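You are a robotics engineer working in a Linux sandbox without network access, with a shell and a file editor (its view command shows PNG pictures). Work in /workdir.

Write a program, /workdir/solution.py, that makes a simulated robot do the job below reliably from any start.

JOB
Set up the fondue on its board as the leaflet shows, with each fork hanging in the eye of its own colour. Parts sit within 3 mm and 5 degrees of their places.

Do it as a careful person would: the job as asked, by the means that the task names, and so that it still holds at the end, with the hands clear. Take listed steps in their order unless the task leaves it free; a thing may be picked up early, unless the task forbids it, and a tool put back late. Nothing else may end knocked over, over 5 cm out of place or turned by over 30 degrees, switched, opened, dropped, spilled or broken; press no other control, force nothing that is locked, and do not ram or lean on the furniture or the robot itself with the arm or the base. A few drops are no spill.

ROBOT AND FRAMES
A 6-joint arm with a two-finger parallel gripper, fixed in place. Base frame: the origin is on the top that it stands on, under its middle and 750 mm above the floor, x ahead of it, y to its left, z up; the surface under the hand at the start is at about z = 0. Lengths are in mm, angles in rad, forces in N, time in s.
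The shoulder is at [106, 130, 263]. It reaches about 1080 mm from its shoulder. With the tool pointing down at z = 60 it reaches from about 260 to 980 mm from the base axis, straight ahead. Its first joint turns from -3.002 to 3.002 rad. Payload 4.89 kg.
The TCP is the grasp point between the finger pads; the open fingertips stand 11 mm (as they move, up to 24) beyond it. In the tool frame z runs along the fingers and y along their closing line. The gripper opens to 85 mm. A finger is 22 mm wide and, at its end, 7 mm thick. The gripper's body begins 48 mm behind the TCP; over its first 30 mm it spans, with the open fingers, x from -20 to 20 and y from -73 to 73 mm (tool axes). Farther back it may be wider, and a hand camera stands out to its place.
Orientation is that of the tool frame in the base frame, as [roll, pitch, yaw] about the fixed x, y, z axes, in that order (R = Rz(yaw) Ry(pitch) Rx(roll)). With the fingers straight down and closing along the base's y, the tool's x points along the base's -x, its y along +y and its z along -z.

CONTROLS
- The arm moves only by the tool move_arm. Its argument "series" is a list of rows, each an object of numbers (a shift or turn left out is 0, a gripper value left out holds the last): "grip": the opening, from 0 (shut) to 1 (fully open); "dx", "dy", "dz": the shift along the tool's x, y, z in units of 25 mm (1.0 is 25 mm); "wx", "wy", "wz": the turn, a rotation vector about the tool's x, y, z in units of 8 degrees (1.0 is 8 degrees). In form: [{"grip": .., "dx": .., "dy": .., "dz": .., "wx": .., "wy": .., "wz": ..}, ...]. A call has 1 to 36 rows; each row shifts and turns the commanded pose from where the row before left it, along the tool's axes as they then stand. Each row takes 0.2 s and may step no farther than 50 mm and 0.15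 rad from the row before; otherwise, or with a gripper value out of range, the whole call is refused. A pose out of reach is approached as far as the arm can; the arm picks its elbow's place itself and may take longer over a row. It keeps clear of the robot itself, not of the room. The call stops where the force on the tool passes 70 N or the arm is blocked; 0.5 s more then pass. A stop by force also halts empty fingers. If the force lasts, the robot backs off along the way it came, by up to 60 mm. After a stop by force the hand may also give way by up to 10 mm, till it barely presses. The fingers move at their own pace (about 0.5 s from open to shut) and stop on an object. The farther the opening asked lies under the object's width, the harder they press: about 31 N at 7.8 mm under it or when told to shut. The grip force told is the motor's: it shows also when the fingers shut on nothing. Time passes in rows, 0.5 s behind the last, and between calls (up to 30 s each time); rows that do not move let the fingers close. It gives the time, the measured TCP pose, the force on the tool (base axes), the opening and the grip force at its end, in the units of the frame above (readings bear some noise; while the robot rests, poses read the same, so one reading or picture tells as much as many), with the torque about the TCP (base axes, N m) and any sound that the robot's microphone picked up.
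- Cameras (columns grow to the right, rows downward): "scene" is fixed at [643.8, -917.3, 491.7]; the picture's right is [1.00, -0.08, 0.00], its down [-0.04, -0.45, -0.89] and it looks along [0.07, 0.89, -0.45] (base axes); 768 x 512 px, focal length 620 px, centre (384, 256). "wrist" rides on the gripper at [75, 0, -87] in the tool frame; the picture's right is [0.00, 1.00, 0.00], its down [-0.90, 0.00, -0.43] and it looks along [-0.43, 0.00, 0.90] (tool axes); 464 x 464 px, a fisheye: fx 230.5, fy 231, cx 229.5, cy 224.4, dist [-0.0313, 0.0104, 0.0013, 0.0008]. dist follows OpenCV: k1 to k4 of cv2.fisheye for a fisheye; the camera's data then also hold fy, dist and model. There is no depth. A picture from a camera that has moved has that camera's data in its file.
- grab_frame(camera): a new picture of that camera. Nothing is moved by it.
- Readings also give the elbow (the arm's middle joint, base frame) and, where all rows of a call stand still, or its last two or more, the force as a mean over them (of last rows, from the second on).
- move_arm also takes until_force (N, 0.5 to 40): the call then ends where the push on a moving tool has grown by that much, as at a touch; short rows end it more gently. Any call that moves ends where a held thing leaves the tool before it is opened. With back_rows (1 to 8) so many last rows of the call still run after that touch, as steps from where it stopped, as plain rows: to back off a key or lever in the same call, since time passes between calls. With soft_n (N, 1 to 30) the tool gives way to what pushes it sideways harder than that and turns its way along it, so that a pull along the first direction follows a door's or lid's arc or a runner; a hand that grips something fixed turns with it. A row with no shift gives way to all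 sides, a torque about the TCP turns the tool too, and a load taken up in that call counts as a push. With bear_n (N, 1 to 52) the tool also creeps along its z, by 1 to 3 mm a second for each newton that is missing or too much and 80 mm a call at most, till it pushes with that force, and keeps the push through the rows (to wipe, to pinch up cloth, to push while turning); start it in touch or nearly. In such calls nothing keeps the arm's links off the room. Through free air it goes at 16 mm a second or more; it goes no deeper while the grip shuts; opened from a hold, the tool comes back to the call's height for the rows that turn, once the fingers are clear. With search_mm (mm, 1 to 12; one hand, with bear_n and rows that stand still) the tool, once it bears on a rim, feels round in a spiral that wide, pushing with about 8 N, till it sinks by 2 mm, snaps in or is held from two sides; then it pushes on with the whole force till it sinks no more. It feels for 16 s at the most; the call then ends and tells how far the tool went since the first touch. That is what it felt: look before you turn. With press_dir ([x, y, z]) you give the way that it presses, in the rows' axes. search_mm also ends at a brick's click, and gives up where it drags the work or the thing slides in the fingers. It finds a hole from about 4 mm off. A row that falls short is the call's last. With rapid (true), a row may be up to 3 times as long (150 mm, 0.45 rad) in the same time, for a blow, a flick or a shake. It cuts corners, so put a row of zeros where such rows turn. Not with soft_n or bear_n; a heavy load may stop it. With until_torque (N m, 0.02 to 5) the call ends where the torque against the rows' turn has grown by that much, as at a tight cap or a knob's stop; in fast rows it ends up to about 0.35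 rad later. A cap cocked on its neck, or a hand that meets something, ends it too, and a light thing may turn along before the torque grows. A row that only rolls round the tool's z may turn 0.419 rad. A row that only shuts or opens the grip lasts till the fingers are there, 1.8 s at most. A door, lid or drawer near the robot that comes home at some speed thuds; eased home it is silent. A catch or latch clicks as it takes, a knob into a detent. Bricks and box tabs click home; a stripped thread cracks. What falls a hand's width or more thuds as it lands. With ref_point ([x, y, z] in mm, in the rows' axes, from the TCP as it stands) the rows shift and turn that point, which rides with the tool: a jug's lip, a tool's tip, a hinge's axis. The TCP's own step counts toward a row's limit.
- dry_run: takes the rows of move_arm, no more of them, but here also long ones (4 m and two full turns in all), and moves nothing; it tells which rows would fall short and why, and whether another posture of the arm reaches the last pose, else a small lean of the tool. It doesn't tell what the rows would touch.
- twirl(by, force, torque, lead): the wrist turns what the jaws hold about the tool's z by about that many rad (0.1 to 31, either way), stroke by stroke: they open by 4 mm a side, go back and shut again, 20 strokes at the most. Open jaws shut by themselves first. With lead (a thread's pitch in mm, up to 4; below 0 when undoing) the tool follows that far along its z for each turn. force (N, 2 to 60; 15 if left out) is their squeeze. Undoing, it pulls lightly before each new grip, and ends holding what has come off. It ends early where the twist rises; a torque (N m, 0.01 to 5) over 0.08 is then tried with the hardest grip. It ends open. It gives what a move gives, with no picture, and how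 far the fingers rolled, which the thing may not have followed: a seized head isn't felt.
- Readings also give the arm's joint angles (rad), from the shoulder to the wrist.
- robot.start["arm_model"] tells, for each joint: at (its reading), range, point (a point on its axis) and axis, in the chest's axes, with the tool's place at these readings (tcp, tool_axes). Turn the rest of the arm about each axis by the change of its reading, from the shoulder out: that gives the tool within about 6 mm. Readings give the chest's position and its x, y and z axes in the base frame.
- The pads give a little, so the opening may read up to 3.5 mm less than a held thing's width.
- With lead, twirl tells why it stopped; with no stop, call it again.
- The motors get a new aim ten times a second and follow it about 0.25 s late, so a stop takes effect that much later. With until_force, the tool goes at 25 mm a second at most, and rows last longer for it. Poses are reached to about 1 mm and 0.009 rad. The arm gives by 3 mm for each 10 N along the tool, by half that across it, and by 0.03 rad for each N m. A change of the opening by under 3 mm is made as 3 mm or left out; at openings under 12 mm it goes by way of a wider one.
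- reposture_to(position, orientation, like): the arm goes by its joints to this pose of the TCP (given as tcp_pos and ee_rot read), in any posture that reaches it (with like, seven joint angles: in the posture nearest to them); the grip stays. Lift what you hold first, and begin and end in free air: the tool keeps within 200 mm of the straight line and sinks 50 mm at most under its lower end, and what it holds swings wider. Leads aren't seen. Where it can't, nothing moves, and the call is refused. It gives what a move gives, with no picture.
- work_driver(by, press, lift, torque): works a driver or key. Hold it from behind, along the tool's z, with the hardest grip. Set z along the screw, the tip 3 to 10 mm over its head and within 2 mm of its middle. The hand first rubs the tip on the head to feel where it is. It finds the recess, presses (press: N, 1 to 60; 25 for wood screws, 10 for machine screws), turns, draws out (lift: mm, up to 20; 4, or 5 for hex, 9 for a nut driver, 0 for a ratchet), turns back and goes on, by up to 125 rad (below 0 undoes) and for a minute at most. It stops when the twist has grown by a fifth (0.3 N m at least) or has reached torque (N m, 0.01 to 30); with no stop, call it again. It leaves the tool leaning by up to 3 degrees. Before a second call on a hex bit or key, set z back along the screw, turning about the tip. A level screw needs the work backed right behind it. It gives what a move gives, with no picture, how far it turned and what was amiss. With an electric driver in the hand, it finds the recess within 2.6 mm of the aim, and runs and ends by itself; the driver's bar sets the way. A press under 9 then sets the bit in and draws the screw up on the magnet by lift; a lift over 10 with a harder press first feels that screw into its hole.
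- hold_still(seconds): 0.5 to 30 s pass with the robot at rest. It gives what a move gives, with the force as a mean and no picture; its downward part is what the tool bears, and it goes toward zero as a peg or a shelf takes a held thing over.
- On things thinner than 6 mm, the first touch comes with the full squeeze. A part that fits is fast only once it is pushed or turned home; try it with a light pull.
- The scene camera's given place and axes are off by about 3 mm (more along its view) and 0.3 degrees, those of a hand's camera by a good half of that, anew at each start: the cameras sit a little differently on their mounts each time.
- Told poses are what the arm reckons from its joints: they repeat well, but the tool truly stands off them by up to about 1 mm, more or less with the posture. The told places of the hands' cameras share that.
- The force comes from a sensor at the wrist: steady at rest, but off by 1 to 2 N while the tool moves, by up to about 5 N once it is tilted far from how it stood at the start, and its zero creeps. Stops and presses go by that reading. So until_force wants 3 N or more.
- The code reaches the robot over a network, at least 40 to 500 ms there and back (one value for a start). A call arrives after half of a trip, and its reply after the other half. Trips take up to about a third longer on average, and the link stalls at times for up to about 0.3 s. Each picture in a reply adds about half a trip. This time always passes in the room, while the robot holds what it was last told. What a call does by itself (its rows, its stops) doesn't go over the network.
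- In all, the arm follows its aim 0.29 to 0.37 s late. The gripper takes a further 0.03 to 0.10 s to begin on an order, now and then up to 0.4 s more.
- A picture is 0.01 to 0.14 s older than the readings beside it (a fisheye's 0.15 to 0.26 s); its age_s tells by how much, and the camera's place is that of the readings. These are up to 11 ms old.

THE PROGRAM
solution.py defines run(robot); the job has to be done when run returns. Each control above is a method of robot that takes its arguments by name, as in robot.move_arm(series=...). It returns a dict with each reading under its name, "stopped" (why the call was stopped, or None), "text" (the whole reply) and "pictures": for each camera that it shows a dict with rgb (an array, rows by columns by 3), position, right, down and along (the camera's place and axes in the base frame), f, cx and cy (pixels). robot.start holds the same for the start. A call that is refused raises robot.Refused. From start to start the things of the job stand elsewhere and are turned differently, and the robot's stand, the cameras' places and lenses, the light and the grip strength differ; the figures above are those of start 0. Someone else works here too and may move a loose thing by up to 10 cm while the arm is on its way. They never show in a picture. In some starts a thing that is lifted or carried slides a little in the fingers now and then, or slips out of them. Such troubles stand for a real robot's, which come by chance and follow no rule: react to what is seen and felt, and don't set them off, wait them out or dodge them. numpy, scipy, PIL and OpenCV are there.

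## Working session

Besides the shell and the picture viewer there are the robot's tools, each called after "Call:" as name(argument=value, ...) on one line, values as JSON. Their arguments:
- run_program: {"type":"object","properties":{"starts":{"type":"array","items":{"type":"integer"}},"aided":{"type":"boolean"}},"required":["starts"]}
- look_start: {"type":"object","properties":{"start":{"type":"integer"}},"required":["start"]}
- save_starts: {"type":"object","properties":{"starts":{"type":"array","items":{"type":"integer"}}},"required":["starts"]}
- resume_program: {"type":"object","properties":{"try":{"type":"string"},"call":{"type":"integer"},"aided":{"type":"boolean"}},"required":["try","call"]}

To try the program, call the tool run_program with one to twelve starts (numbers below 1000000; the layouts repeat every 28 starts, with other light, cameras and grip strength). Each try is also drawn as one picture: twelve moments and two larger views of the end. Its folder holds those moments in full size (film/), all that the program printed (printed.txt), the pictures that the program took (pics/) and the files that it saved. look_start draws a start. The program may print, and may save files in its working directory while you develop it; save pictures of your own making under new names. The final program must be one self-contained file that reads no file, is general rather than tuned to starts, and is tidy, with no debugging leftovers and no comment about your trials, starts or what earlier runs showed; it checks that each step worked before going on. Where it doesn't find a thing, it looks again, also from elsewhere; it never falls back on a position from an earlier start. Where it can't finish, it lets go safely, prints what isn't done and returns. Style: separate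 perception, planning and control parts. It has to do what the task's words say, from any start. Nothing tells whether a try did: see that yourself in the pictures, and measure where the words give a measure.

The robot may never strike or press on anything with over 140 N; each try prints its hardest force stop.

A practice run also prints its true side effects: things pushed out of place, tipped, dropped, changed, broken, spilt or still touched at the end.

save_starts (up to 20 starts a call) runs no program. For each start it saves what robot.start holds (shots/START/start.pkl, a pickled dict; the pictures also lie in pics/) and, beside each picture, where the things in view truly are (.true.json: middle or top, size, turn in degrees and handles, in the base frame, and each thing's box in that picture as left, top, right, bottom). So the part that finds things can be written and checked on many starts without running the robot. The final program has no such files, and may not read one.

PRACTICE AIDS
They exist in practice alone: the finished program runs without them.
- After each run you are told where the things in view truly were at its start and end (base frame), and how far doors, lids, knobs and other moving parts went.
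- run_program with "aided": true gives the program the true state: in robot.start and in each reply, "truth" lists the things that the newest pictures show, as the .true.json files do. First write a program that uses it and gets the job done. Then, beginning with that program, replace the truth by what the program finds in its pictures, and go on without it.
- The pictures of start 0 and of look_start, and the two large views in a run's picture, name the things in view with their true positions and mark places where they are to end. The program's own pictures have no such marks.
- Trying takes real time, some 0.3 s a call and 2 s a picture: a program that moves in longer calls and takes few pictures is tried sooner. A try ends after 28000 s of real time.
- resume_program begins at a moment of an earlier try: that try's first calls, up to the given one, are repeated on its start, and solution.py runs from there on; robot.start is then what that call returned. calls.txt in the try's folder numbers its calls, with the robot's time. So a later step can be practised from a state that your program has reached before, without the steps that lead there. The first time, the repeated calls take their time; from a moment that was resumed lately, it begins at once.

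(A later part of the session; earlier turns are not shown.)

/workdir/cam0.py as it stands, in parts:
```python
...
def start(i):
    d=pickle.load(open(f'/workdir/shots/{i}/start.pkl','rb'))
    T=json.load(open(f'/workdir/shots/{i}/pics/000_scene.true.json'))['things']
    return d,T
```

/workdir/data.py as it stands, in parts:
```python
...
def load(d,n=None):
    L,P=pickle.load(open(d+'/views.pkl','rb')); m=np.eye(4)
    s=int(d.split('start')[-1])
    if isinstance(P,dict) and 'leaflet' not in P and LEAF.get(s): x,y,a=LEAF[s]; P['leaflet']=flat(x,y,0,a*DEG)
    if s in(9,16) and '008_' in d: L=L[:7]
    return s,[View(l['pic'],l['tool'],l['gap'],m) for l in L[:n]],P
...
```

```bash
cd /workdir && cat src/e2_grasp.py src/f_arm.py src/g_job.py
```

```text
# ======================================================================================
# Planning: holds and transfers
# ======================================================================================

PAD_HALF_WIDTH, BACK_OFF, LIFT = 11.0, 85.0, 30.0
DETOUR_PRICE = 1.5


@dataclass
class Hold:
    tool: np.ndarray  # the tool's pose in the part's frame
    width: float  # of what the fingers close on
    play: float  # how much wider than that they open
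    cost: float
    seats: bool = True  # False if it only serves to bring the part to a free spot


def pad_corners(width):
    return np.array([(x * PAD_HALF_WIDTH, y * (width / 2 + 7), fingertip(width)) for x in (-1, 1) for y in (-1, 1)])


def pinch(width, lean, anchor=None):
    """The pose of a tool whose pads reach down to z = 0 and close on the z axis, which meets their ends at anchor."""
    if anchor is None:
        anchor = -0.7 * PAD_HALF_WIDTH * np.clip(lean / (30 * DEG), -1, 1)
    T = hand_down(0, lean) @ shift(-anchor, 0, -fingertip(width))
    return moved(T, -Z * carry(T, pad_corners(width))[:, 2].min())


def fork_holds():
    """To be hung, a fork is held from behind, with its tines before the camera."""
    def hold(ahead, depth, yaw, lean, width, cost, seats):
        tool = inverse(lying(0, 0, 0, 0)) @ flat(ahead, 0, -depth, yaw) @ pinch(width, lean * DEG)
        return Hold(tool, width, 29 - width, cost, seats)

    found = [hold(-20, depth, np.pi, lean, 14, 0.03 * abs(lean - 42) + 0.2 * (9 - depth), True)
             for lean in (25, 35, 45) for depth in (9, 4.5)]
    return found + [hold(ahead, 4.5, 0, lean, width, cost, False)
                    for lean in (15, 25, 35, 45) for ahead, width, cost in ((-18, 14, 0), (30, 3.5, 0.5))]


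def holds(name):
    part = PARTS[name]
    if name in FORKS:
        return fork_holds()
    if not part.radius:
        found = [Hold(shift(z=part.height) @ pinch(part.width, lean * DEG), part.width, 22, 0.04 * abs(lean))
                 for lean in (0, 15, -15, 25, -25, 32, 38, 45)]
        if name == "burner cup":  # at the end of the arm's reach, the pads' front corners will do
            found += [Hold(shift(z=5) @ pinch(part.width, lean * DEG, anchor), part.width, 16,
                           0.04 * lean + 0.1 * anchor, seats=False)
                      for lean in range(24, 40, 2) for anchor in (3, 8, 13)]
        return found
    if SHAPES[name].symmetry == 3:
        places = [(0.0, angle) for angle in (0, 30, 60)]
    else:
        places = [(0.8 * abs(np.sin(angle * DEG)), angle) for angle in range(60, 301, 30)]
    return [Hold(spin(Z, angle * DEG) @ flat(part.radius, 0, part.height, side * 90 * DEG)
                 @ pinch(part.width, lean * DEG), part.width, 28, cost + 0.06 * abs(lean))
            for cost, angle in places for side in (-1, 1) for lean in (0, 15, -15)]


def like_poses(name, T):
    """The poses in which the part looks the same as at T."""
    count = 60 if name in FORKS or not SHAPES[name].symmetry else SHAPES[name].symmetry
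    return np.array([T @ spin(Z, k * TURN / count) for k in range(count)])


def stance_costs(clearance, tools, hold, rise):
    """For each tool pose, the posture and what it costs to come and go along the tool's axis and from above."""
    kin, above = clearance.kin, tools.copy()
    above[:, 2, 3] += rise
    stations = [tools, tools @ shift(z=-BACK_OFF / 2), tools @ shift(z=-BACK_OFF), (tools + above) / 2, above]
    q = np.array([kin.solve(T) for T in stations])
    slack = kin.slack(q).min(0)
    lowest = (tools[:, 2, :3] @ pad_corners(hold.width).T).min(1) + tools[:, 2, 3]
    usable = (slack > JOINT_SLACK) & (lowest > 1) & (np.nan_to_num(np.abs(q - q[0])).max((0, 2)) < 1.0)
    spare = np.full(len(tools), -1.0)
    if usable.any():
        spare[usable] = clearance(q[:, usable].reshape(-1, 6), hold.width + hold.play).reshape(len(q), -1).min(0)
    cost = 2.0 * ramp(spare, 12, 0) + 1.5 * ramp(slack, 0.3, 0) + 0.1 * np.abs(q[0, :, 5])
    return q[0], np.where(spare >= 0, cost, np.inf)


@dataclass
class Transfer:
    cost: float
    name: str
    hold: Hold
    source: np.ndarray
    target: np.ndarray
    seats: bool  # False if the target is a free spot on the table

    @property
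    def hover(self):
        return PARTS[self.name].hover if self.seats else LIFT


def plan_transfers(kin, world, name, spot=None):
    """Ways to take the part from where it is to its seat, or to a spot on the table; the best come first."""
    seats, others = spot is None, world.solids(name)
    sources, targets = like_poses(name, world.poses[name]), like_poses(name, world.seat(name) if seats else spot)
    at_source, at_target = (Clearance(kin, others + [solid.placed(T[0]) for solid in SHAPES[name].solids])
                            for T in (sources, targets))
    found = []
    for hold in holds(name):
        if seats and not hold.seats:
            continue
        takes, puts = sources @ hold.tool, targets @ hold.tool
        q_take, take_cost = stance_costs(at_source, takes, hold, LIFT)
        if np.isinf(take_cost).all():
            continue
        q_put, put_cost = stance_costs(at_target, puts, hold, PARTS[name].hover if seats else LIFT)
        total = hold.cost + (take_cost + 6 * np.abs(takes[:, 2, 1]))[:, None] + put_cost + 6 * np.abs(puts[:, 2, 1])
        total += 0.15 * np.nan_to_num(np.abs(q_take[:, None] - q_put)).max(-1)
        for i in np.argsort(total.min(1))[:3]:
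            j = total[i].argmin()
            if np.isfinite(total[i, j]):
                found.append(Transfer(total[i, j], name, hold, sources[i], targets[j], seats))
    return sorted(found, key=lambda transfer: transfer.cost)


def free_spots(world, name):
    """Poses on the table, within easy reach, where the part would be well clear of everything else."""
    balls, solids = SHAPES[name].balls, world.solids(name) + ROBOT_STAND
    spots = []
    for x, y in lattice(range(100, 900, 25), range(-700, 500, 25)):
        if 330 < np.hypot(x, y) < 800:
            if name in FORKS:
                spots += [lying(x, y, FORK_RADIUS, np.arctan2(y, x) + a * DEG) for a in (0, 45, -45, 90)]
            else:
                spots.append(flat(x, y, 0, yaw_of(world.poses[name])))
    centres = np.array([carry(T, balls[:, :3]) for T in spots])
    room = np.min([solid.distance(centres) for solid in solids], 0) - balls[:, 3]
    room = np.minimum(room, world.depth_on_table(centres) - balls[:, 3] + 25).min(1)
    merit = np.minimum(room, 70) - 0.05 * np.linalg.norm(centres.mean(1) - world.poses[name][:3, 3], axis=1)
    chosen = []
    for i in np.argsort(-merit):
        if room[i] > 24 and len(chosen) < 10 and all(np.abs(centres[i] - centres[k]).max() > 70 for k in chosen):
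            chosen.append(i)
    return [spots[i] for i in chosen]


def plan_move(kin, world, name):
    """Transfers that seat the part, or else that bring it, or a neighbour in the hand's way, to a free spot."""
    def price(transfers):
        return transfers[0].cost if transfers else np.inf

    best = plan_transfers(kin, world, name)
    best_price = price(best)
    if best_price < DETOUR_PRICE + 2:
        return best
    for spot in free_spots(world, name):
        first = plan_transfers(kin, world, name, spot)
        if first:
            total = DETOUR_PRICE + price(first) + price(plan_transfers(kin, world.with_poses({name: spot}), name))
            if total < best_price:
                best, best_price = first, total
    if best:
        return best
    loose = sorted((n for n in PARTS if n in world.poses and n != name and n not in world.seated),
                   key=lambda n: np.linalg.norm(world.poses[n][:3, 3] - world.poses[name][:3, 3]))[:2]
    for blockers in (loose[:1], loose[1:], loose):
        cleared = world.with_poses(dict.fromkeys(blockers))
        if blockers and plan_transfers(kin, cleared, name, world.poses[name]):
            for spot in free_spots(world, blockers[0]):
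                after = cleared.with_poses({blockers[0]: spot})
                aside = (plan_transfers(kin, after, name, world.poses[name])
                         and plan_transfers(kin, world, blockers[0], spot))
                if aside:
                    return aside
    return []


# ======================================================================================
# Control
# ======================================================================================

class Trouble(Exception):
    """A step did not go as planned."""


class Arm:
    """Moves the tool along poses and keeps the newest readings."""
    FULL_GAP, MAX_ROWS = 85.0, 36

    def __init__(self, robot):
        self.robot, self.reading = robot, robot.start
        self.mount = np.eye(4)

    @property
    def pose(self):
        return pose(self.reading["tcp_pos"], Rotation.from_euler("xyz", self.reading["ee_rot"]).as_matrix())

    @property
    def joints(self):
        return np.delete(np.array(self.reading["joint angles"], float), 2)

    @property
    def gap(self):
        return float(self.reading["finger_gap"])

    @property
    def force(self):
        return np.array(self.reading.get("mean force", self.reading["contact_force"]), float)

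    @staticmethod
    def row(A, B):
        d = difference(A, B)
        return dict(zip(("dx", "dy", "dz", "wx", "wy", "wz"), map(float, np.r_[d[:3] / 25, d[3:] / (8 * DEG)])))

    def send(self, rows, **options):
        self.reading = self.robot.move_arm(series=rows, **options)
        return self.reading["stopped"]

    def follow(self, path, stride=42.0, gap=None, **options):
        """Runs through a dense list of poses, easing in and out. Gives the reason if the call was stopped."""
        shifts = np.linalg.norm(np.diff(path[:, :3, 3], axis=0), axis=1)
        turns = Rotation.from_matrix(path[:-1, :3, :3].transpose(0, 2, 1) @ path[1:, :3, :3]).magnitude()
        marks = np.r_[0, np.cumsum(np.maximum(shifts, turns * 330) / stride + 1e-9)]
        count = int(marks[-1] + 2.2) if marks[-1] > 0.25 else 1
        paces = np.minimum(np.minimum(np.arange(count) + 0.7, count - 0.3 - np.arange(count)) / 2, 1)
        stops = []
        for at in np.interp(np.cumsum(paces) / paces.sum() * marks[-1], marks, np.arange(len(path))):
            i = min(int(at), len(path) - 2)
            stops.append(path[i] @ step(difference(path[i], path[i + 1]) * (at - i)))
        for first in range(0, count, self.MAX_ROWS):
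            poses = [self.pose] + stops[first:first + self.MAX_ROWS]
            if np.linalg.norm(poses[1][:3, 3] - poses[0][:3, 3]) > 49 or \
                    np.linalg.norm(difference(*poses[:2])[3:]) > 0.148:
                return "the arm is off its path"
            rows = [self.row(A, B) for A, B in zip(poses, poses[1:])]
            if gap is not None:
                rows[0]["grip"] = gap / self.FULL_GAP
            stopped = self.send(rows, **options)
            if stopped:
                return stopped
        if np.linalg.norm(self.pose[:3, 3] - path[-1][:3, 3]) > 12:
            return "the arm fell short"
        return None

    def line(self, target, stride=25.0, **options):
        return self.follow(straight(self.pose, target), stride, **options)

    def settle(self, target, point=(0, 0, 0), within=0.35):
        """Small corrections till this point of the tool is over its place at target."""
        for _ in range(3):
            if np.linalg.norm((carry(self.pose, point) - carry(target, point))[:2]) < within:
                break
            stopped = self.send([self.row(self.pose, target), {"dx": 0.0}])
            if stopped:
                return stopped
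        return None

    def grip(self, gap):
        self.send([{"grip": gap / self.FULL_GAP}, {"dx": 0.0}, {"dx": 0.0}])

    def rest(self, seconds=0.6):
        self.reading = self.robot.hold_still(seconds=seconds)

    def can_follow(self, poses):
        poses = [self.pose, *poses[-self.MAX_ROWS:]]
        try:
            reply = self.robot.dry_run(series=[self.row(A, B) for A, B in zip(poses, poses[1:])])
        except self.robot.Refused:
            return False
        if reply.get("would fall short"): print(reply["text"][:400])  # DEV
        return not reply.get("would fall short")

    def look(self):
        """A picture from the hand's camera, taken once the arm has come to rest."""
        self.rest(0.5)
        picture = self.robot.grab_frame(camera="wrist")["pictures"]["wrist"]
        return View(picture, self.pose, self.gap, self.mount)


# ======================================================================================
# The job
# ======================================================================================

NEAR = 42.0
IN_HAND = np.array([2.5, 0.8, 3.0, 0.02, 0.08, 0.015])
BOARD_PLAY = np.array([1.5, 1.5, 0.15, 0.001, 0.001, 0.004])


def centred(in_hand, hold):
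    """The part's pose in the tool frame once the pads have squared it up between them."""
    return step(difference(ORIGIN, in_hand @ hold.tool) * (1, 0, 1, 0, 1, 0)) @ inverse(hold.tool)


class Job:
    def __init__(self, robot):
        self.arm, self.kin, self.world = Arm(robot), Kinematics(robot.start), World()
        self.held, self.in_hand = None, None

    # ---- moving

    def route(self, target, gap):
        goal = self.kin.solve(target)[0]
        if self.kin.slack(goal) < JOINT_SLACK / 2:
            return None
        load = upright = None
        if self.held:
            balls = SHAPES[self.held].balls
            load = np.column_stack([carry(self.in_hand, balls[:, :3]), balls[:, 3]])
            upright = None if self.held in FORKS else self.in_hand[:3, 2]
        path = plan_route(Clearance(self.kin, self.world.solids(self.held)), self.arm.joints, goal, gap, load, upright)
        return None if path is None else self.kin.forward(path)

    @staticmethod
    def check(stopped):
        if stopped:
            raise Trouble(stopped)

    # ---- looking

    def measure(self, name, views):
        fit = fit_pose(views, self.world.shapes[name], self.world.poses[name], others=self.world.solids(name))
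        self.world.poses[name] = fit.pose
        return fit

    def measure_load(self, view):
        fit = fit_pose([view], SHAPES[self.held], view.tool @ self.in_hand, IN_HAND, view.tool)
        self.world.poses[self.held] = view.tool @ self.in_hand
        return fit

    def measure_board(self, view):
        fit = fit_pose([view], self.world.shapes[BOARD], self.world.poses[BOARD], BOARD_PLAY,
                       others=self.world.solids(BOARD))
        return fit

    # ---- taking and putting

    def take(self, transfers):
        arm, world = self.arm, self.world
        for transfer in transfers[:12]:
            name, hold = transfer.name, transfer.hold
            grasp = transfer.source @ hold.tool
            path = self.route(grasp @ shift(z=-BACK_OFF), hold.width + hold.play)
            if path is not None and arm.can_follow(np.array([*path[::8], path[-1], grasp, moved(grasp, LIFT * Z)])):
                break
        else:
            raise Trouble("no way to reach it")
        self.check(arm.follow(path, gap=hold.width + hold.play))
        world.poses[name] = transfer.source
        views = [arm.look()]
        self.measure(name, views)
        self.check(arm.line(world.poses[name] @ hold.tool @ shift(z=-NEAR)))
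        views.append(arm.look())
        self.measure(name, views)
        grasp = world.poses[name] @ hold.tool
        self.check(arm.line(grasp, 5, until_force=9))
        self.check(arm.settle(grasp, within=0.6))
        arm.grip(0)
        if abs(arm.gap - hold.width + 1) > 4:
            raise Trouble("the fingers missed it")
        view = arm.look()
        self.held, self.in_hand = name, centred(inverse(view.tool) @ world.poses[name], hold)
        self.check(arm.line(moved(arm.pose, LIFT * Z), 8))
        self.measure_load(arm.look())
        return transfer

    def put(self, transfer):
        arm, world, name = self.arm, self.world, transfer.name
        target, entry = transfer.target, PARTS[name].entry if transfer.seats else 0
        path = self.route(moved(target, transfer.hover * Z) @ inverse(self.in_hand), arm.gap)
        if path is None:
            raise Trouble("no way to carry it")
        self.check(arm.follow(path, 32))
        view = arm.look()
        self.measure_load(view)
        self.measure_board(view)
        self.check(arm.line(moved(target, (entry + 10) * Z) @ inverse(self.in_hand), 12))
        view = arm.look()
        self.measure_load(view)
        self.measure_board(view)
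        foot = carry(self.in_hand, (0, 0, -FORK_BLADE if name in FORKS else 0))
        self.check(arm.settle(moved(target, (entry + 8) * Z) @ inverse(self.in_hand), foot))
        seated = target @ inverse(self.in_hand)
        arm.line(moved(seated, -12 * Z), 1.5 if entry < 30 else 4, until_force=5)
        self.landed = arm.pose[2, 3] - seated[2, 3]
        world.poses[name] = arm.pose @ self.in_hand
        arm.grip(transfer.hold.width + 0.6 * transfer.hold.play)
        self.held = None
        self.check(arm.line(arm.pose @ shift(z=-BACK_OFF), 15))
        self.measure(name, [arm.look()])
        if transfer.seats:
            world.seated.append(name)
```

```bash
cd /workdir && cat mk.sh dev.py e5.py e4.py ov.py data.py layouts.py t3.py t6.py ed.py; ls runs; ls shots/0 shots/0/pics
```

```text
cd /workdir; cat src/*.py > final.py; cat final.py dev.py > lib.py


import pickle
np.set_printoptions(precision=2, suppress=True, linewidth=170)
LOG = []
def dev_look(self):
    self.rest(0.5)
    reply = self.robot.grab_frame(camera="wrist"); picture = reply["pictures"]["wrist"]
    LOG.append(dict(pic=picture, tool=self.pose, gap=self.gap, mount=self.mount.copy(), clock=self.reading['clock'], truth=reply.get('truth'), force=self.force,
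                    world=dict(JOB[0].world.poses) if JOB else None, held=JOB[0].held if JOB else None, in_hand=JOB[0].in_hand if JOB else None))
    v = View(picture, self.pose, self.gap, self.mount); v.index = len(LOG) - 1
    return v
Arm.look = dev_look
JOB = []
def dev_save(extra=None): pickle.dump((LOG, extra), open('views.pkl', 'wb'))
def truth_poses(things):
    out = {}; forks = iter(('green', 'red', 'blue', 'yellow'))
    for t in things:
        n, c, y = t['name'], np.array(t['centre'], float), t['yaw'] * DEG
        if n == 'fondue fork':
            d = y + 90 * DEG; p = c - 22 * heading(d); out[next(forks) + ' fork'] = lying(p[0], p[1], 20, d)
        elif n == 'fondue pot':
            p = c - 30.5 * heading(y - 90 * DEG); out[n] = flat(p[0], p[1], 0, y - 90 * DEG)
        else: out[n] = flat(c[0], c[1], 0, y)
    return out
def truth_world(things):
    w = World(); P = truth_poses(things); w.eye_colours = ['red', 'yellow', 'green', 'blue']
    w.shapes[BOARD] = board_shape(w.eye_colours)
    F = [P[f] for f in FORKS if f in P]
    if F:
        c = np.mean([f[:3, 3] for f in F], 0); P['fork rest'] = flat(c[0], c[1], 0, np.arctan2(-F[0][1, 2], -F[0][0, 2]))
    if 'leaflet' not in P:
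        B = P[BOARD]; a = yaw_of(B); a = a if abs(wrap(a - 20 * DEG)) < 90 * DEG else a + np.pi
        P['leaflet'] = flat(B[0, 3], B[1, 3], 0, a) @ flat(130, 285, 0, -5 * DEG)
    w.poses = P; w.outline_table()
    return w
def true_pose(name, near):
    T=LOG[-1]['truth'] or []
    c=[t for t in T if t['name']==('fondue fork' if name in FORKS else name)]
    if not c: return None
    return min(c,key=lambda t:np.linalg.norm(np.array(t['centre'])-near))
MID={'burner cup':(0,0,12),'fuel tin':(0,0,20),'flame ring':(0,0,8),'snuffer':(0,0,15.5),'iron stand':(0,0,43),'fondue pot':(30.5,0,36),'pot lid':(0,0,19.5),**{f:(0,0,-22) for f in FORKS},BOARD:(0,0,67.5)}
def versus(name,T):
    m=carry(T,MID[name]); t=true_pose(name,m)
    if t is None: return None,None
    return np.array(t['centre'])-m, t['tilt']-lean_of(T)/DEG
def traced(name):
    f=getattr(Job,name)
    def g(self,*a):
        r=f(self,*a); n=a[0] if name=='measure' else self.held if name=='measure_load' else BOARD
        e,tilt=versus(n,self.world.poses[n])
        if e is not None and (np.abs(e).max()>1.7 or abs(tilt)>1.6):
            print(f'   {len(LOG)-1} {n} {name[8:]} {r.support:.2f}/{r.points} true-est',np.round(e,1),'tool',np.round(e@self.arm.pose[:3,:3],1),f'tilt {tilt:.0f} gap {self.arm.gap}')
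        return r
    setattr(Job,name,g)
for n in ('measure','measure_load','measure_board'): traced(n)
def run(robot):
    job=Job(robot); JOB.append(job); arm=job.arm
    job.world=w=truth_world(robot.start['truth']); out=[]
    try:
        B=w.poses[BOARD]; az=np.arctan2(B[1,3],B[0,3]-60); V=[]
        for x,dy,sl,dist in [(-30,0,0,270),(50,-100,25,280),(50,100,25,280),(20,0,42,330)]:
            path=job.route(looking_at(carry(B,(x,0,20)),dist,az+dy*DEG,sl*DEG),85)
            if path is not None: job.check(arm.follow(path)); V.append(arm.look())
        w.poses[BOARD]=calibrate(V,w.shapes[BOARD],B,w.solids(BOARD))
        for n in list(PARTS):
          try:
            while n not in w.seated:
                t=job.take(plan_move(job.kin,w,n)); job.put(t)
                out.append(f"{t.name.split()[0 if n in FORKS else -1]} {job.landed:.1f}")
          except Trouble as e:
            print(n,'TROUBLE',len(LOG),e,arm.gap,arm.reading['text'][-200:] if arm.reading['stopped'] else ''); arm.look(); arm.grip(min(arm.gap+15,85)); job.held=None; arm.line(moved(arm.pose,60*Z)); arm.look()
        print(' '.join(out))
    finally: dev_save()
def run(robot):
    arm=Arm(robot); kin=Kinematics(robot.start); P=truth_poses(robot.start['truth'])
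    solids=[Box(ORIGIN,(200,-900,0),(1300,700,262))]
    cl=Clearance(kin,solids)
    def go(T,cl):
        q=kin.solve(T,1)[0]
        if kin.slack(q)<0.04: print('no ik'); return False
        path=plan_route(cl,arm.joints,q,85)
        if path is None: print('no route'); return False
        r=arm.follow(kin.forward(path))
        if r: print(r)
        return True
    arm.line(moved(arm.pose,(max(340-arm.pose[2,3],0))*Z))
    for r,az,sl in [(300,25,10),(300,-20,10),(330,-68,10),(860,-40,28),(860,-12,28),(860,16,28)]:
        t=kin.base*(1,1,0)+r*heading(az*DEG)
        if r<500: t=t+130*heading(az*DEG)
        if go(looking_at(t,440/np.cos(sl*DEG),az*DEG,sl*DEG),cl): arm.look()
    B=P['fondue board']; cl=Clearance(kin,[s.placed(B) for s in board_shape().solids])
    az=np.arctan2(B[1,3],B[0,3]-60)
    for x,dy,sl,dist in [(-30,0,0,270),(50,-100,25,280),(50,100,25,280),(20,0,42,330)]:
        if go(looking_at(carry(B,(x,0,20)),dist,az+dy*DEG,sl*DEG),cl): arm.look()
    dev_save(P)
from lib import *
from mont import montage
EC=['red','yellow','green','blue']
def views(d):
    L,extra=pickle.load(open(f'/workdir/runs/{d}/views.pkl','rb'))
    return L,[View(l['pic'],l['tool'],l['gap'],L[-1]['mount'].copy()) for l in L]
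def overlay(v,items,centre=None,half=110,scale=3):
    """items: (shape,T,others)"""
    tr=[Trace(v,*it) for it in items]
    if centre is None: c=(tr[0].pixels.max(0)+tr[0].pixels.min(0))/2 if len(tr[0]) else np.array([230,230])
    else: c=v.project(np.array(centre,float))
    x0,y0=np.clip(c-half,0,464-2*half).astype(int)
    im=cv2.resize(np.ascontiguousarray(v.rgb[y0:y0+2*half,x0:x0+2*half,::-1]).astype(np.uint8),None,fx=scale,fy=scale,interpolation=cv2.INTER_CUBIC)
    for t,col in zip(tr,[(255,0,255),(255,255,0),(0,255,0),(0,0,255)]*4):
        for p in t.pixels:
            q=(p-(x0,y0)+0.5)*scale-0.5; cv2.circle(im,(int(q[0]*16),int(q[1]*16)),16,col,-1,cv2.LINE_AA,4)
    return im
def world_of(l):
    w=World(); w.eye_colours=EC; w.shapes[BOARD]=board_shape(EC); w.poses=dict(l['world']); return w
if __name__=='__main__':
    import sys
    L,V=views(sys.argv[1]); ims=[]; lab=[]
    half=int(sys.argv[2]); scale=500/(2*half)
    for a in sys.argv[3:]:
        i=int(a.split(':')[0]); nxt=L[min(i+1,len(L)-1)]; w=world_of(nxt); l=L[i]
        n=[k for k in w.poses if a.split(':')[1] in k][0] if ':' in a else l['held']
        T=l['tool']@nxt['in_hand'] if l['held']==n and nxt['held']==n else w.poses[n]
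        w.poses[n]=T
        ims.append(overlay(V[i],[(w.shapes[n],T,w.solids(n)),(w.shapes[BOARD],w.poses[BOARD],w.solids(BOARD))],half=half,scale=scale)); lab.append(a)
    cv2.imwrite('v/a.png',montage(ims,3,1.0,lab))
from lib import *
import glob
LEAF={1:(677,176,-7),16:None,21:(731,98,6),23:(507,329,51),27:(593,361,40)}
def load(d,n=None):
    L,P=pickle.load(open(d+'/views.pkl','rb')); m=np.eye(4)
    s=int(d.split('start')[-1])
    if isinstance(P,dict) and 'leaflet' not in P and LEAF.get(s): x,y,a=LEAF[s]; P['leaflet']=flat(x,y,0,a*DEG)
    if s in(9,16) and '008_' in d: L=L[:7]
    return s,[View(l['pic'],l['tool'],l['gap'],m) for l in L[:n]],P
SURVEYS=sorted(glob.glob('/workdir/runs/00[78]_start*'))
from lib import *
import json
def layout(i):
    s=pickle.load(open(f'/workdir/shots/{i}/start.pkl','rb'))
    T=json.load(open(f'/workdir/shots/{i}/pics/000_scene.true.json'))['things']
    W=json.load(open(f'/workdir/shots/{i}/pics/000_wrist.true.json'))['things']
    names={t['name'] for t in T}
    T=T+[t for t in W if t['name'] not in names]
    return s,truth_poses(T),T
if __name__=='__main__':
    for i in range(28):
        s,P,T=layout(i); B=P['fondue board']
        def rel(n):
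            if n not in P: return '   -   '
            D=inverse(B)@P[n]; return f"{D[0,3]:.0f},{D[1,3]:.0f},{yaw_of(D)/DEG:.0f}"
        print(i,len(T),f"B {B[0,3]:.0f},{B[1,3]:.0f},{yaw_of(B)/DEG:.0f}",'leaf',rel('leaflet'),'rest',rel('fork rest'),'|',' '.join(f"{n.split()[-1]} {P[n][0,3]:.0f},{P[n][1,3]:.0f}" for n in list(SHAPES)[:7] if n in P), 'tcp',s['tcp_pos'])
from data import *
import time,sys
for d in SURVEYS:
    s,V,P=load(d,6); t=time.time(); line=[]
    coarse=Floorplan(V,(-100,-900),(1300,700),5); fine=Floorplan(V,(0,-800),(1200,550),2)
    for n in SIGNS:
        z=20 if 'fork' in n else 0
        c=candidates(coarse if n in('fondue board','leaflet') else fine,n,z)
        if n not in P: line.append(f'{n}: ? {c[0][0]:.2f} {c[1][0]:.2f}'); continue
        ref=(lambda x,y,a: np.array([x,y])-33*heading(a)[:2]) if 'fork' in n else (lambda x,y,a: np.array([x,y]))
        tp=carry(P[n],(0,0,33))[:2] if 'fork' in n else P[n][:2,3]
        e=[np.linalg.norm(ref(*k[1:])-tp) for k in c]; k=int(np.argmin(e)); fal=max([x[0] for x,ee in zip(c,e) if ee>50]+[0])
        line.append(f"{n.split()[0 if 'fork' in n else -1]} {c[k][0]:.2f}/{fal:.2f} e{e[k]:.0f}")
    print(s,' | '.join(line),f'{time.time()-t:.0f}s',flush=True)
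from layouts import *
import time,sys
for i in (map(int,sys.argv[1:]) if sys.argv[1:] else range(28)):
    s,P,T=layout(i); w=truth_world(T); kin=Kinematics(s); out=[]; t=time.time()
    for n in PARTS:
      for k in range(4):
        c=plan_move(kin,w,n)
        lab=lambda n:n.split()[0 if n in FORKS else -1]
        if not c: out.append(f'{lab(n)} NONE'); w.poses[n]=w.seat(n); break
        b=c[0]; tk=b.source@b.hold.tool
        if b.cost>2.9 or not b.seats: out.append(f"{lab(b.name)}{'' if b.seats else '->%d,%d'%tuple(b.target[:2,3])} {b.cost:.1f}/{np.arccos(min(1,-tk[2,2]))/DEG:.0f}"+('s' if b.hold.width<4 else ''))
        w.poses[b.name]=b.target
        if b.seats: w.seated.append(n); break
    print(i,' '.join(out),f'{time.time()-t:.0f}s',flush=True)
def sub(p,a,b):
    p='/workdir/'+p
    s=open(p).read(); assert a in s,(p,a); assert s.count(a)==1,('many',p,a); open(p,'w').write(s.replace(a,b))
def cut(p,a,b,new):
    """replace from a up to (not including) b"""
    p='/workdir/'+p
    s=open(p).read(); i=s.index(a); j=s.index(b,i) if b else len(s); open(p,'w').write(s[:i]+new+s[j:])
002_start1
004_start10
005_start10
006_start10
007_start11
007_start2
008_start1
008_start12
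008_start16
008_start21
008_start23
008_start25
008_start27
008_start9
009_start25
010_start25
011_start0
011_start19
011_start2
011_start22
011_start27
011_start6
012_start19
shots/0:
pics
start.pkl

shots/0/pics:
000_scene.json
000_scene.png
000_scene.true.json
000_wrist.json
000_wrist.png
000_wrist.true.json
```

View /workdir/start0/pics/000_scene.png

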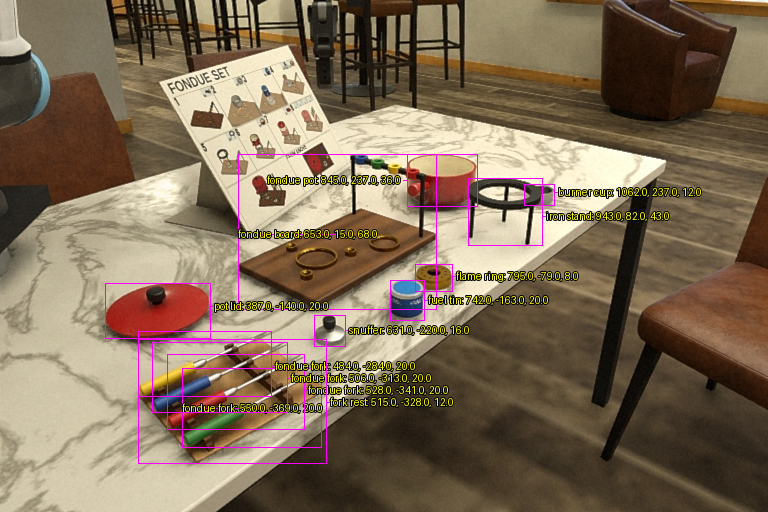

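```bash
cd /workdir && python layouts.py; ls runs/011_start27 runs/011_start27/film; cat mont.py
```

```text
0 13 B 653,15,46 leaf    -    rest -343,-139,172 | cup 1062,237 tin 742,-163 ring 795,-79 snuffer 631,-220 stand 943,82 pot 862,262 lid 387,-140 tcp [638.6, -60.3, 321.5]
1 13 B 609,-158,180 leaf    -    rest 384,119,12 | cup 1057,-242 tin 478,-321 ring 577,-311 snuffer 731,-304 stand 869,-279 pot 914,-86 lid 314,-83 tcp [524.0, -370.4, 277.9]
2 13 B 469,-140,1 leaf 119,261,-5 rest    -    | cup 1018,-290 tin 579,-337 ring 432,-385 snuffer 868,-360 stand 740,-348 pot 820,-142 lid 207,-82 tcp [563.2, -234.2, 319.4]
3 12 B 552,-159,-5 leaf    -    rest    -    | cup 961,-313 tin 453,-335 ring 595,-348 snuffer 329,-335 stand 778,-351 pot 824,-168 lid 248,-133 tcp [460.5, -251.7, 350.7]
4 14 B 650,-3,45 leaf 189,333,-11 rest -295,-60,178 | cup 1082,228 tin 696,-189 ring 785,-100 snuffer 836,-41 stand 955,112 pot 819,253 lid 380,-127 tcp [596.7, -43.8, 248.8]
5 13 B 497,-220,4 leaf    -    rest -369,-139,162 | cup 830,-404 tin 373,-395 ring 461,-393 snuffer 560,-407 stand 695,-436 pot 834,-195 lid 226,-200 tcp [250.9, -447.8, 302.8]
6 13 B 516,-116,11 leaf    -    rest -358,-109,157 | cup 954,-262 tin 478,-304 ring 347,-313 snuffer 658,-312 stand 802,-337 pot 844,-77 lid 220,-73 tcp [339.2, -334.8, 339.1]
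7 13 B 645,69,49 leaf    -    rest -334,-151,167 | cup 1077,217 tin 668,-141 ring 754,-44 snuffer 838,57 stand 931,139 pot 838,286 lid 430,-131 tcp [595.5, -228.0, 312.9]
8 13 B 492,-157,-8 leaf    -    rest -244,-222,-171 | cup 873,-319 tin 356,-395 ring 455,-388 snuffer 525,-315 stand 706,-363 pot 785,-138 lid 222,-135 tcp [339.1, -537.0, 348.3]
9 13 B 469,-410,171 leaf -99,-310,178 rest    -    | cup 956,-527 tin 566,-624 ring 435,-621 snuffer 308,-572 stand 792,-586 pot 771,-406 lid 197,-338 tcp [405.7, -240.2, 288.8]
10 14 B 539,-148,0 leaf 69,263,-8 rest -314,-149,168 | cup 989,-322 tin 387,-338 ring 470,-335 snuffer 551,-383 stand 817,-358 pot 820,-153 lid 250,-68 tcp [431.0, -12.0, 259.6]
11 13 B 637,24,50 leaf 233,264,-3 rest    -    | cup 1047,345 tin 900,43 ring 765,-79 snuffer 714,-149 stand 971,139 pot 837,264 lid 353,-77 tcp [542.2, 93.2, 314.3]
12 13 B 584,-56,178 leaf -84,-254,-179 rest    -    | cup 1012,-232 tin 577,-242 ring 686,-246 snuffer 412,-253 stand 839,-252 pot 903,-58 lid 298,-39 tcp [559.3, 74.1, 304.8]
13 13 B 552,-15,43 leaf    -    rest -274,-122,-170 | cup 1019,190 tin 565,-201 ring 658,-176 snuffer 781,-17 stand 902,36 pot 870,222 lid 315,-154 tcp [528.3, -219.5, 296.9]
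14 14 B 509,-169,3 leaf 88,276,-3 rest -345,-132,172 | cup 956,-358 tin 319,-319 ring 424,-363 snuffer 536,-343 stand 774,-345 pot 938,-125 lid 214,-121 tcp [424.5, -165.3, 325.8]
15 13 B 573,-10,43 leaf    -    rest -356,-172,155 | cup 959,180 tin 637,-219 ring 824,-87 snuffer 731,-69 stand 907,21 pot 852,314 lid 337,-137 tcp [421.6, -407.6, 281.3]
16 13 B 477,-426,-2 leaf    -    rest -308,-142,174 | cup 950,-551 tin 318,-612 ring 458,-603 snuffer 593,-635 stand 769,-574 pot 771,-396 lid 203,-293 tcp [268.2, -579.1, 263.3]
17 13 B 610,43,41 leaf 186,257,3 rest    -    | cup 972,200 tin 632,-170 ring 740,-130 snuffer 812,-6 stand 919,68 pot 850,271 lid 419,-157 tcp [461.9, 399.2, 288.8]
18 13 B 569,-68,7 leaf 140,253,-9 rest    -    | cup 999,-287 tin 501,-273 ring 600,-255 snuffer 678,-292 stand 880,-203 pot 838,-36 lid 271,-43 tcp [512.9, 117.7, 345.9]
19 13 B 486,-430,-12 leaf    -    rest -313,-202,-158 | cup 964,-511 tin 364,-628 ring 452,-628 snuffer 568,-623 stand 762,-612 pot 776,-419 lid 210,-339 tcp [206.0, -429.3, 278.0]
20 13 B 602,-122,-5 leaf 112,306,-10 rest    -    | cup 1048,-247 tin 512,-335 ring 635,-310 snuffer 714,-302 stand 863,-285 pot 903,-94 lid 323,23 tcp [495.2, 119.7, 353.2]
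21 13 B 601,-187,-7 leaf    -    rest -365,-129,-141 | cup 995,-313 tin 474,-392 ring 564,-363 snuffer 668,-393 stand 819,-380 pot 881,-140 lid 330,-57 tcp [324.6, -319.1, 311.4]
22 13 B 644,-195,-168 leaf    -    rest 384,39,-6 | cup 1044,-294 tin 531,-379 ring 639,-370 snuffer 777,-387 stand 915,-356 pot 982,-154 lid 384,-137 tcp [397.0, -354.0, 269.4]
23 13 B 670,-1,41 leaf    -    rest -292,-55,154 | cup 1064,206 tin 535,95 ring 709,-198 snuffer 988,267 stand 936,117 pot 837,293 lid 343,-54 tcp [529.7, -148.3, 349.5]
24 13 B 630,53,48 leaf 138,275,-16 rest    -    | cup 1059,176 tin 681,-141 ring 809,-60 snuffer 845,37 stand 948,110 pot 855,269 lid 417,-107 tcp [536.0, 248.0, 341.5]
25 14 B 658,11,-135 leaf -78,-334,170 rest 284,62,3 | cup 1076,234 tin 686,-219 ring 764,-100 snuffer 870,-25 stand 959,117 pot 827,243 lid 372,-98 tcp [457.9, 75.5, 307.2]
26 13 B 654,32,45 leaf    -    rest -352,-92,-173 | cup 1082,213 tin 805,-7 ring 701,-141 snuffer 879,19 stand 965,112 pot 897,333 lid 364,-22 tcp [598.1, -167.8, 300.8]
27 13 B 681,42,40 leaf    -    rest -309,-151,-175 | cup 1083,241 tin 684,-194 ring 775,-111 snuffer 859,-3 stand 957,135 pot 837,287 lid 442,-94 tcp [539.8, -69.4, 297.5]
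runs/011_start27:
calls.txt
film
film.png
pics
printed.txt
solution.py
views.pkl

runs/011_start27/film:
00_0s.png
01_32s.png
02_56s.png
03_82s.png
04_109s.png
05_140s.png
06_183s.png
07_230s.png
08_289s.png
09_366s.png
10_451s.png
11_549s.png
import cv2, numpy as np, sys
def montage(ims, cols, scale=1.0, labels=None):
    out=[]
    h=max(i.shape[0] for i in ims); w=max(i.shape[1] for i in ims)
    for k,im in enumerate(ims):
        c=np.zeros((h,w,3),np.uint8); c[:im.shape[0],:im.shape[1]]=im if im.ndim==3 else im[...,None]
        c=cv2.resize(c,None,fx=scale,fy=scale,interpolation=cv2.INTER_AREA if scale<1 else cv2.INTER_CUBIC)
        if labels: cv2.putText(c,str(labels[k]),(3,15),0,0.5,(0,255,255),1)
        out.append(c)
    while len(out)%cols: out.append(np.zeros_like(out[0]))
    return np.vstack([np.hstack(out[i:i+cols]) for i in range(0,len(out),cols)])
def und(p,f=420,n=700,oy=0):
    K=np.array([[p['f'],0,p['cx']],[0,p['fy'],p['cy']],[0,0,1]])
    m=cv2.fisheye.initUndistortRectifyMap(K,np.array(p['dist']),np.eye(3),np.array([[f,0,n/2],[0,f,n/2-oy],[0,0,1]]),(n,n),cv2.CV_32FC1)
    return cv2.remap(p['rgb'][...,::-1],*m,cv2.INTER_CUBIC)
```

```bash
cd /workdir && python - <<'E'
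import pickle,numpy as np
s=pickle.load(open('shots/0/start.pkl','rb'))
print(s.keys()); m=s['arm_model']
for k in m: print(k,np.round(m[k],3).tolist())
E
head -c 1500 runs/011_start0/calls.txt; echo; cat runs/011_start0/printed.txt | head -30; cat t10.py
```

```text
dict_keys(['stopped', 'text', 'clock', 'tcp_pos', 'ee_rot', 'contact_force', 'wrist_torque', 'finger_gap', 'finger_force', 'joint angles', 'elbow', 'chest position', 'chest axes', 'pictures', 'arm_model'])
at [-0.336, 0.216, 0.0, 1.652, 1.869, 1.571, -0.337]
range [[-2.967, 2.967], [-1.658, 1.955], [0.0, 0.0], [0.035, 2.862], [-1.152, 4.765], [-2.967, 2.967], [-3.054, 3.054]]
point [[60.0, 0.0, 0.0], [105.5, 130.3, 0.0], [105.5, 130.3, 0.0], [148.3, -23.5, 415.2], [502.1, -147.2, 300.3], [544.0, -27.3, 300.3], [638.5, -60.3, 200.4]]
axis [[0.0, 0.0, 1.0], [0.33, 0.944, 0.0], [0.0, 0.0, 0.0], [0.33, 0.944, 0.0], [-0.33, -0.944, 0.0], [-0.944, 0.33, -0.001], [0.0, -0.001, -1.0]]
1 2.0 s move_arm
2 3.5 s hold_still
3 3.9 s grab_frame
4 8.7 s move_arm
5 10.2 s hold_still
6 10.8 s grab_frame
7 18.3 s move_arm
8 19.8 s hold_still
9 20.2 s grab_frame
10 25.1 s move_arm
11 26.5 s hold_still
12 27.0 s grab_frame
13 28.2 s dry_run
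14 33.8 s move_arm
15 35.2 s hold_still
16 35.7 s grab_frame
17 37.9 s move_arm
18 39.3 s hold_still
19 39.8 s grab_frame
20 43.2 s move_arm
21 45.1 s move_arm
22 46.6 s hold_still
23 47.0 s grab_frame
24 49.5 s move_arm
25 50.9 s hold_still
26 51.3 s grab_frame
27 57.6 s move_arm
28 59.0 s hold_still
29 59.4 s grab_frame
30 61.7 s move_arm
31 63.2 s hold_still
32 63.6 s grab_frame
33 65.5 s move_arm
34 69.3 s move_arm
35 71.3 s move_arm
36 73.9 s move_arm
37 75.5 s hold_still
38 76.0 s grab_frame
39 77.3 s dry_run
40 80.8 s move_arm
41 82.3 s hold_still
42 82.8 s grab_frame
43 84.9 s move_arm
44 86.3 s hold_still
45 86.8 s grab_frame
46 90.3 s move_arm
47 92.2 s move_arm
48 93.7 s hold_still
49 94.2 s grab_frame
50 96.5 s move_arm
51 98.0 s hold_still
52 98.5 s grab_frame
53 101.6 s move_arm
54 103.0 s hold_still
55 103.5 s grab_frame
56 105.8 s move_arm
57 107.3 s hold_still
58 107.7 s grab_frame
59 109.5 s move_arm
60 111.2 s move_arm
61 116.6 s move_arm
62 118.5 s move_arm
63 121.2 s move_arm
64 122.7 s hold_still
65 123.4 s grab_frame
66 124.7 s dry_run
67 127.0 s move_arm
68 128.4 s hold_still
69 128.8 s grab_frame
70 130.8 s move_arm
71 132.3 s hold_still
72 132.8 s grab_frame
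73 136.3 s move_arm
74 138.6 s move_arm
75 140.1
   19 flame ring  0.34/166 true-est [51.4 13.5  0. ] tool [-46.3  26.2  -0. ] tilt -0 gap 79.6
flame ring TROUBLE 20 the fingers missed it 0.0 
   39 fondue pot load 0.85/73 true-est [-0.1  0.3 -4.1] tool [0.2 0.2 4.1] tilt 1 gap 5.9
   40 fondue pot load 0.52/79 true-est [ -2.3  -1.1 -10.7] tool [ 2.4  0.8 10.7] tilt 2 gap 5.9
   41 fondue pot load 0.45/79 true-est [ -2.3  -0.7 -10.2] tool [ 2.2  1.2 10.2] tilt 1 gap 5.9
   42 fondue pot  0.19/139 true-est [-1.7 -3.7 -9.7] tool [ 3.8 -1.3  9.7] tilt -1 gap 22.9
   56 red fork  0.63/86 true-est [-4.8  7.  -0.8] tool [ 5.5 -1.  -6.4] tilt -0 gap 22.9
   63 yellow fork  0.78/88 true-est [-4.4  0.2 -0.6] tool [ 3.   0.  -3.3] tilt -0 gap 22.9
   70 green fork  0.75/88 true-est [-2.8 -0.8 -0.6] tool [ 2.1 -0.6 -2. ] tilt -0 gap 22.9
   77 blue fork  0.72/82 true-est [ -0.4  -0.6 -11.4] tool [ 9.6 -0.5  6.2] tilt -0 gap 22.9
cup -0.2 tin 0.2 snuffer -0.1 stand -0.3 pot 8.6 lid -1.0 red 1.8 yellow 1.6 green 1.4 blue 12.5
from layouts import *
import re,collections
s,_,_=layout(19); kin=Kinematics(s); cl=Clearance(kin,[])
D=pickle.load(open('runs/012_start19/dry.pkl','rb'))
def comps(q):
    arm,r,(side,elbow,first,T)=cl.arm_balls(q)
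    loc=np.vstack([hand_balls(85),finger_balls(85)]); rid=np.einsum("nij,mj->nmi",T[:,:3,:3],loc[:,:3])+T[:,None,:3,3]
    base=np.broadcast_to(kin.base,side.shape); o={}
    groups={'fore':(arm[:,:10],r[:10]),'w1':(arm[:,10:15],r[10:15]),'w2':(arm[:,15:19],r[15:19]),'w3':(arm[:,19:],r[19:]),'body':(rid[:,:3],loc[:3,3]),'cam':(rid[:,3:5],loc[3:5,3]),'fing':(rid[:,5:],loc[5:,3])}
    for g,(c,rr) in groups.items():
        for k,so in zip(('plate','foot','col1','col2','pole'),ROBOT_STAND): o[g,k]=(so.distance(c)-rr).min(1)
        o[g,'sh']=(segment_distance(c,base,base+140*side)-62-rr).min(1)
        if g!='fore': o[g,'upper']=(segment_distance(c,base+138*side,elbow+138*side)-52-rr).min(1)
        if g in('body','cam','fing'): o[g,'fore']=(segment_distance(c,elbow+7*side,first+7*side)-42-rr).min(1)
        if g in('cam',): o[g,'w1']=(segment_distance(c,first-13*side,first+120*side)-42-rr).min(1)
    return o
ok=[];bad=[];why=collections.Counter()
for path,t in D:
    if t is None: ok.append(path[1:]); continue
    k=int(re.search(r'\(row (\d+): ([^;]*)',t).group(1)); w=re.search(r'\(row (\d+): ([^;]*)',t).group(2); why[w]+=1
    ok.append(path[1:k]); bad.append(path[k])
print(why)
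ok=np.vstack(ok); bad=np.array(bad); A=comps(ok); B=comps(bad)
lim={k:v.min() for k,v in A.items()}
print({f'{k[0]}-{k[1]}':round(v) for k,v in lim.items() if v<45})
for i,q in enumerate(bad):
    c=sorted((B[k][i],k) for k in B)[:2]
    print(' '.join(f'{k[0]}-{k[1]} {v:.0f}' for v,k in c),'q3,4,5',q[2:5].round(1),end=' | ' if i%2==0 else '\n')Traceback (most recent call last):
  File "<stdin>", line 4, in <module>
    return _wrapfunc(a, 'round', decimals=decimals, out=out)
    return _wrapit(obj, method, *args, **kwds)
    result = getattr(arr, method)(*args, **kwds)
numpy._core._exceptions._UFuncOutputCastingError: Cannot cast ufunc 'multiply' output from dtype('float64') to dtype('bool') with casting rule 'same_kind'
```

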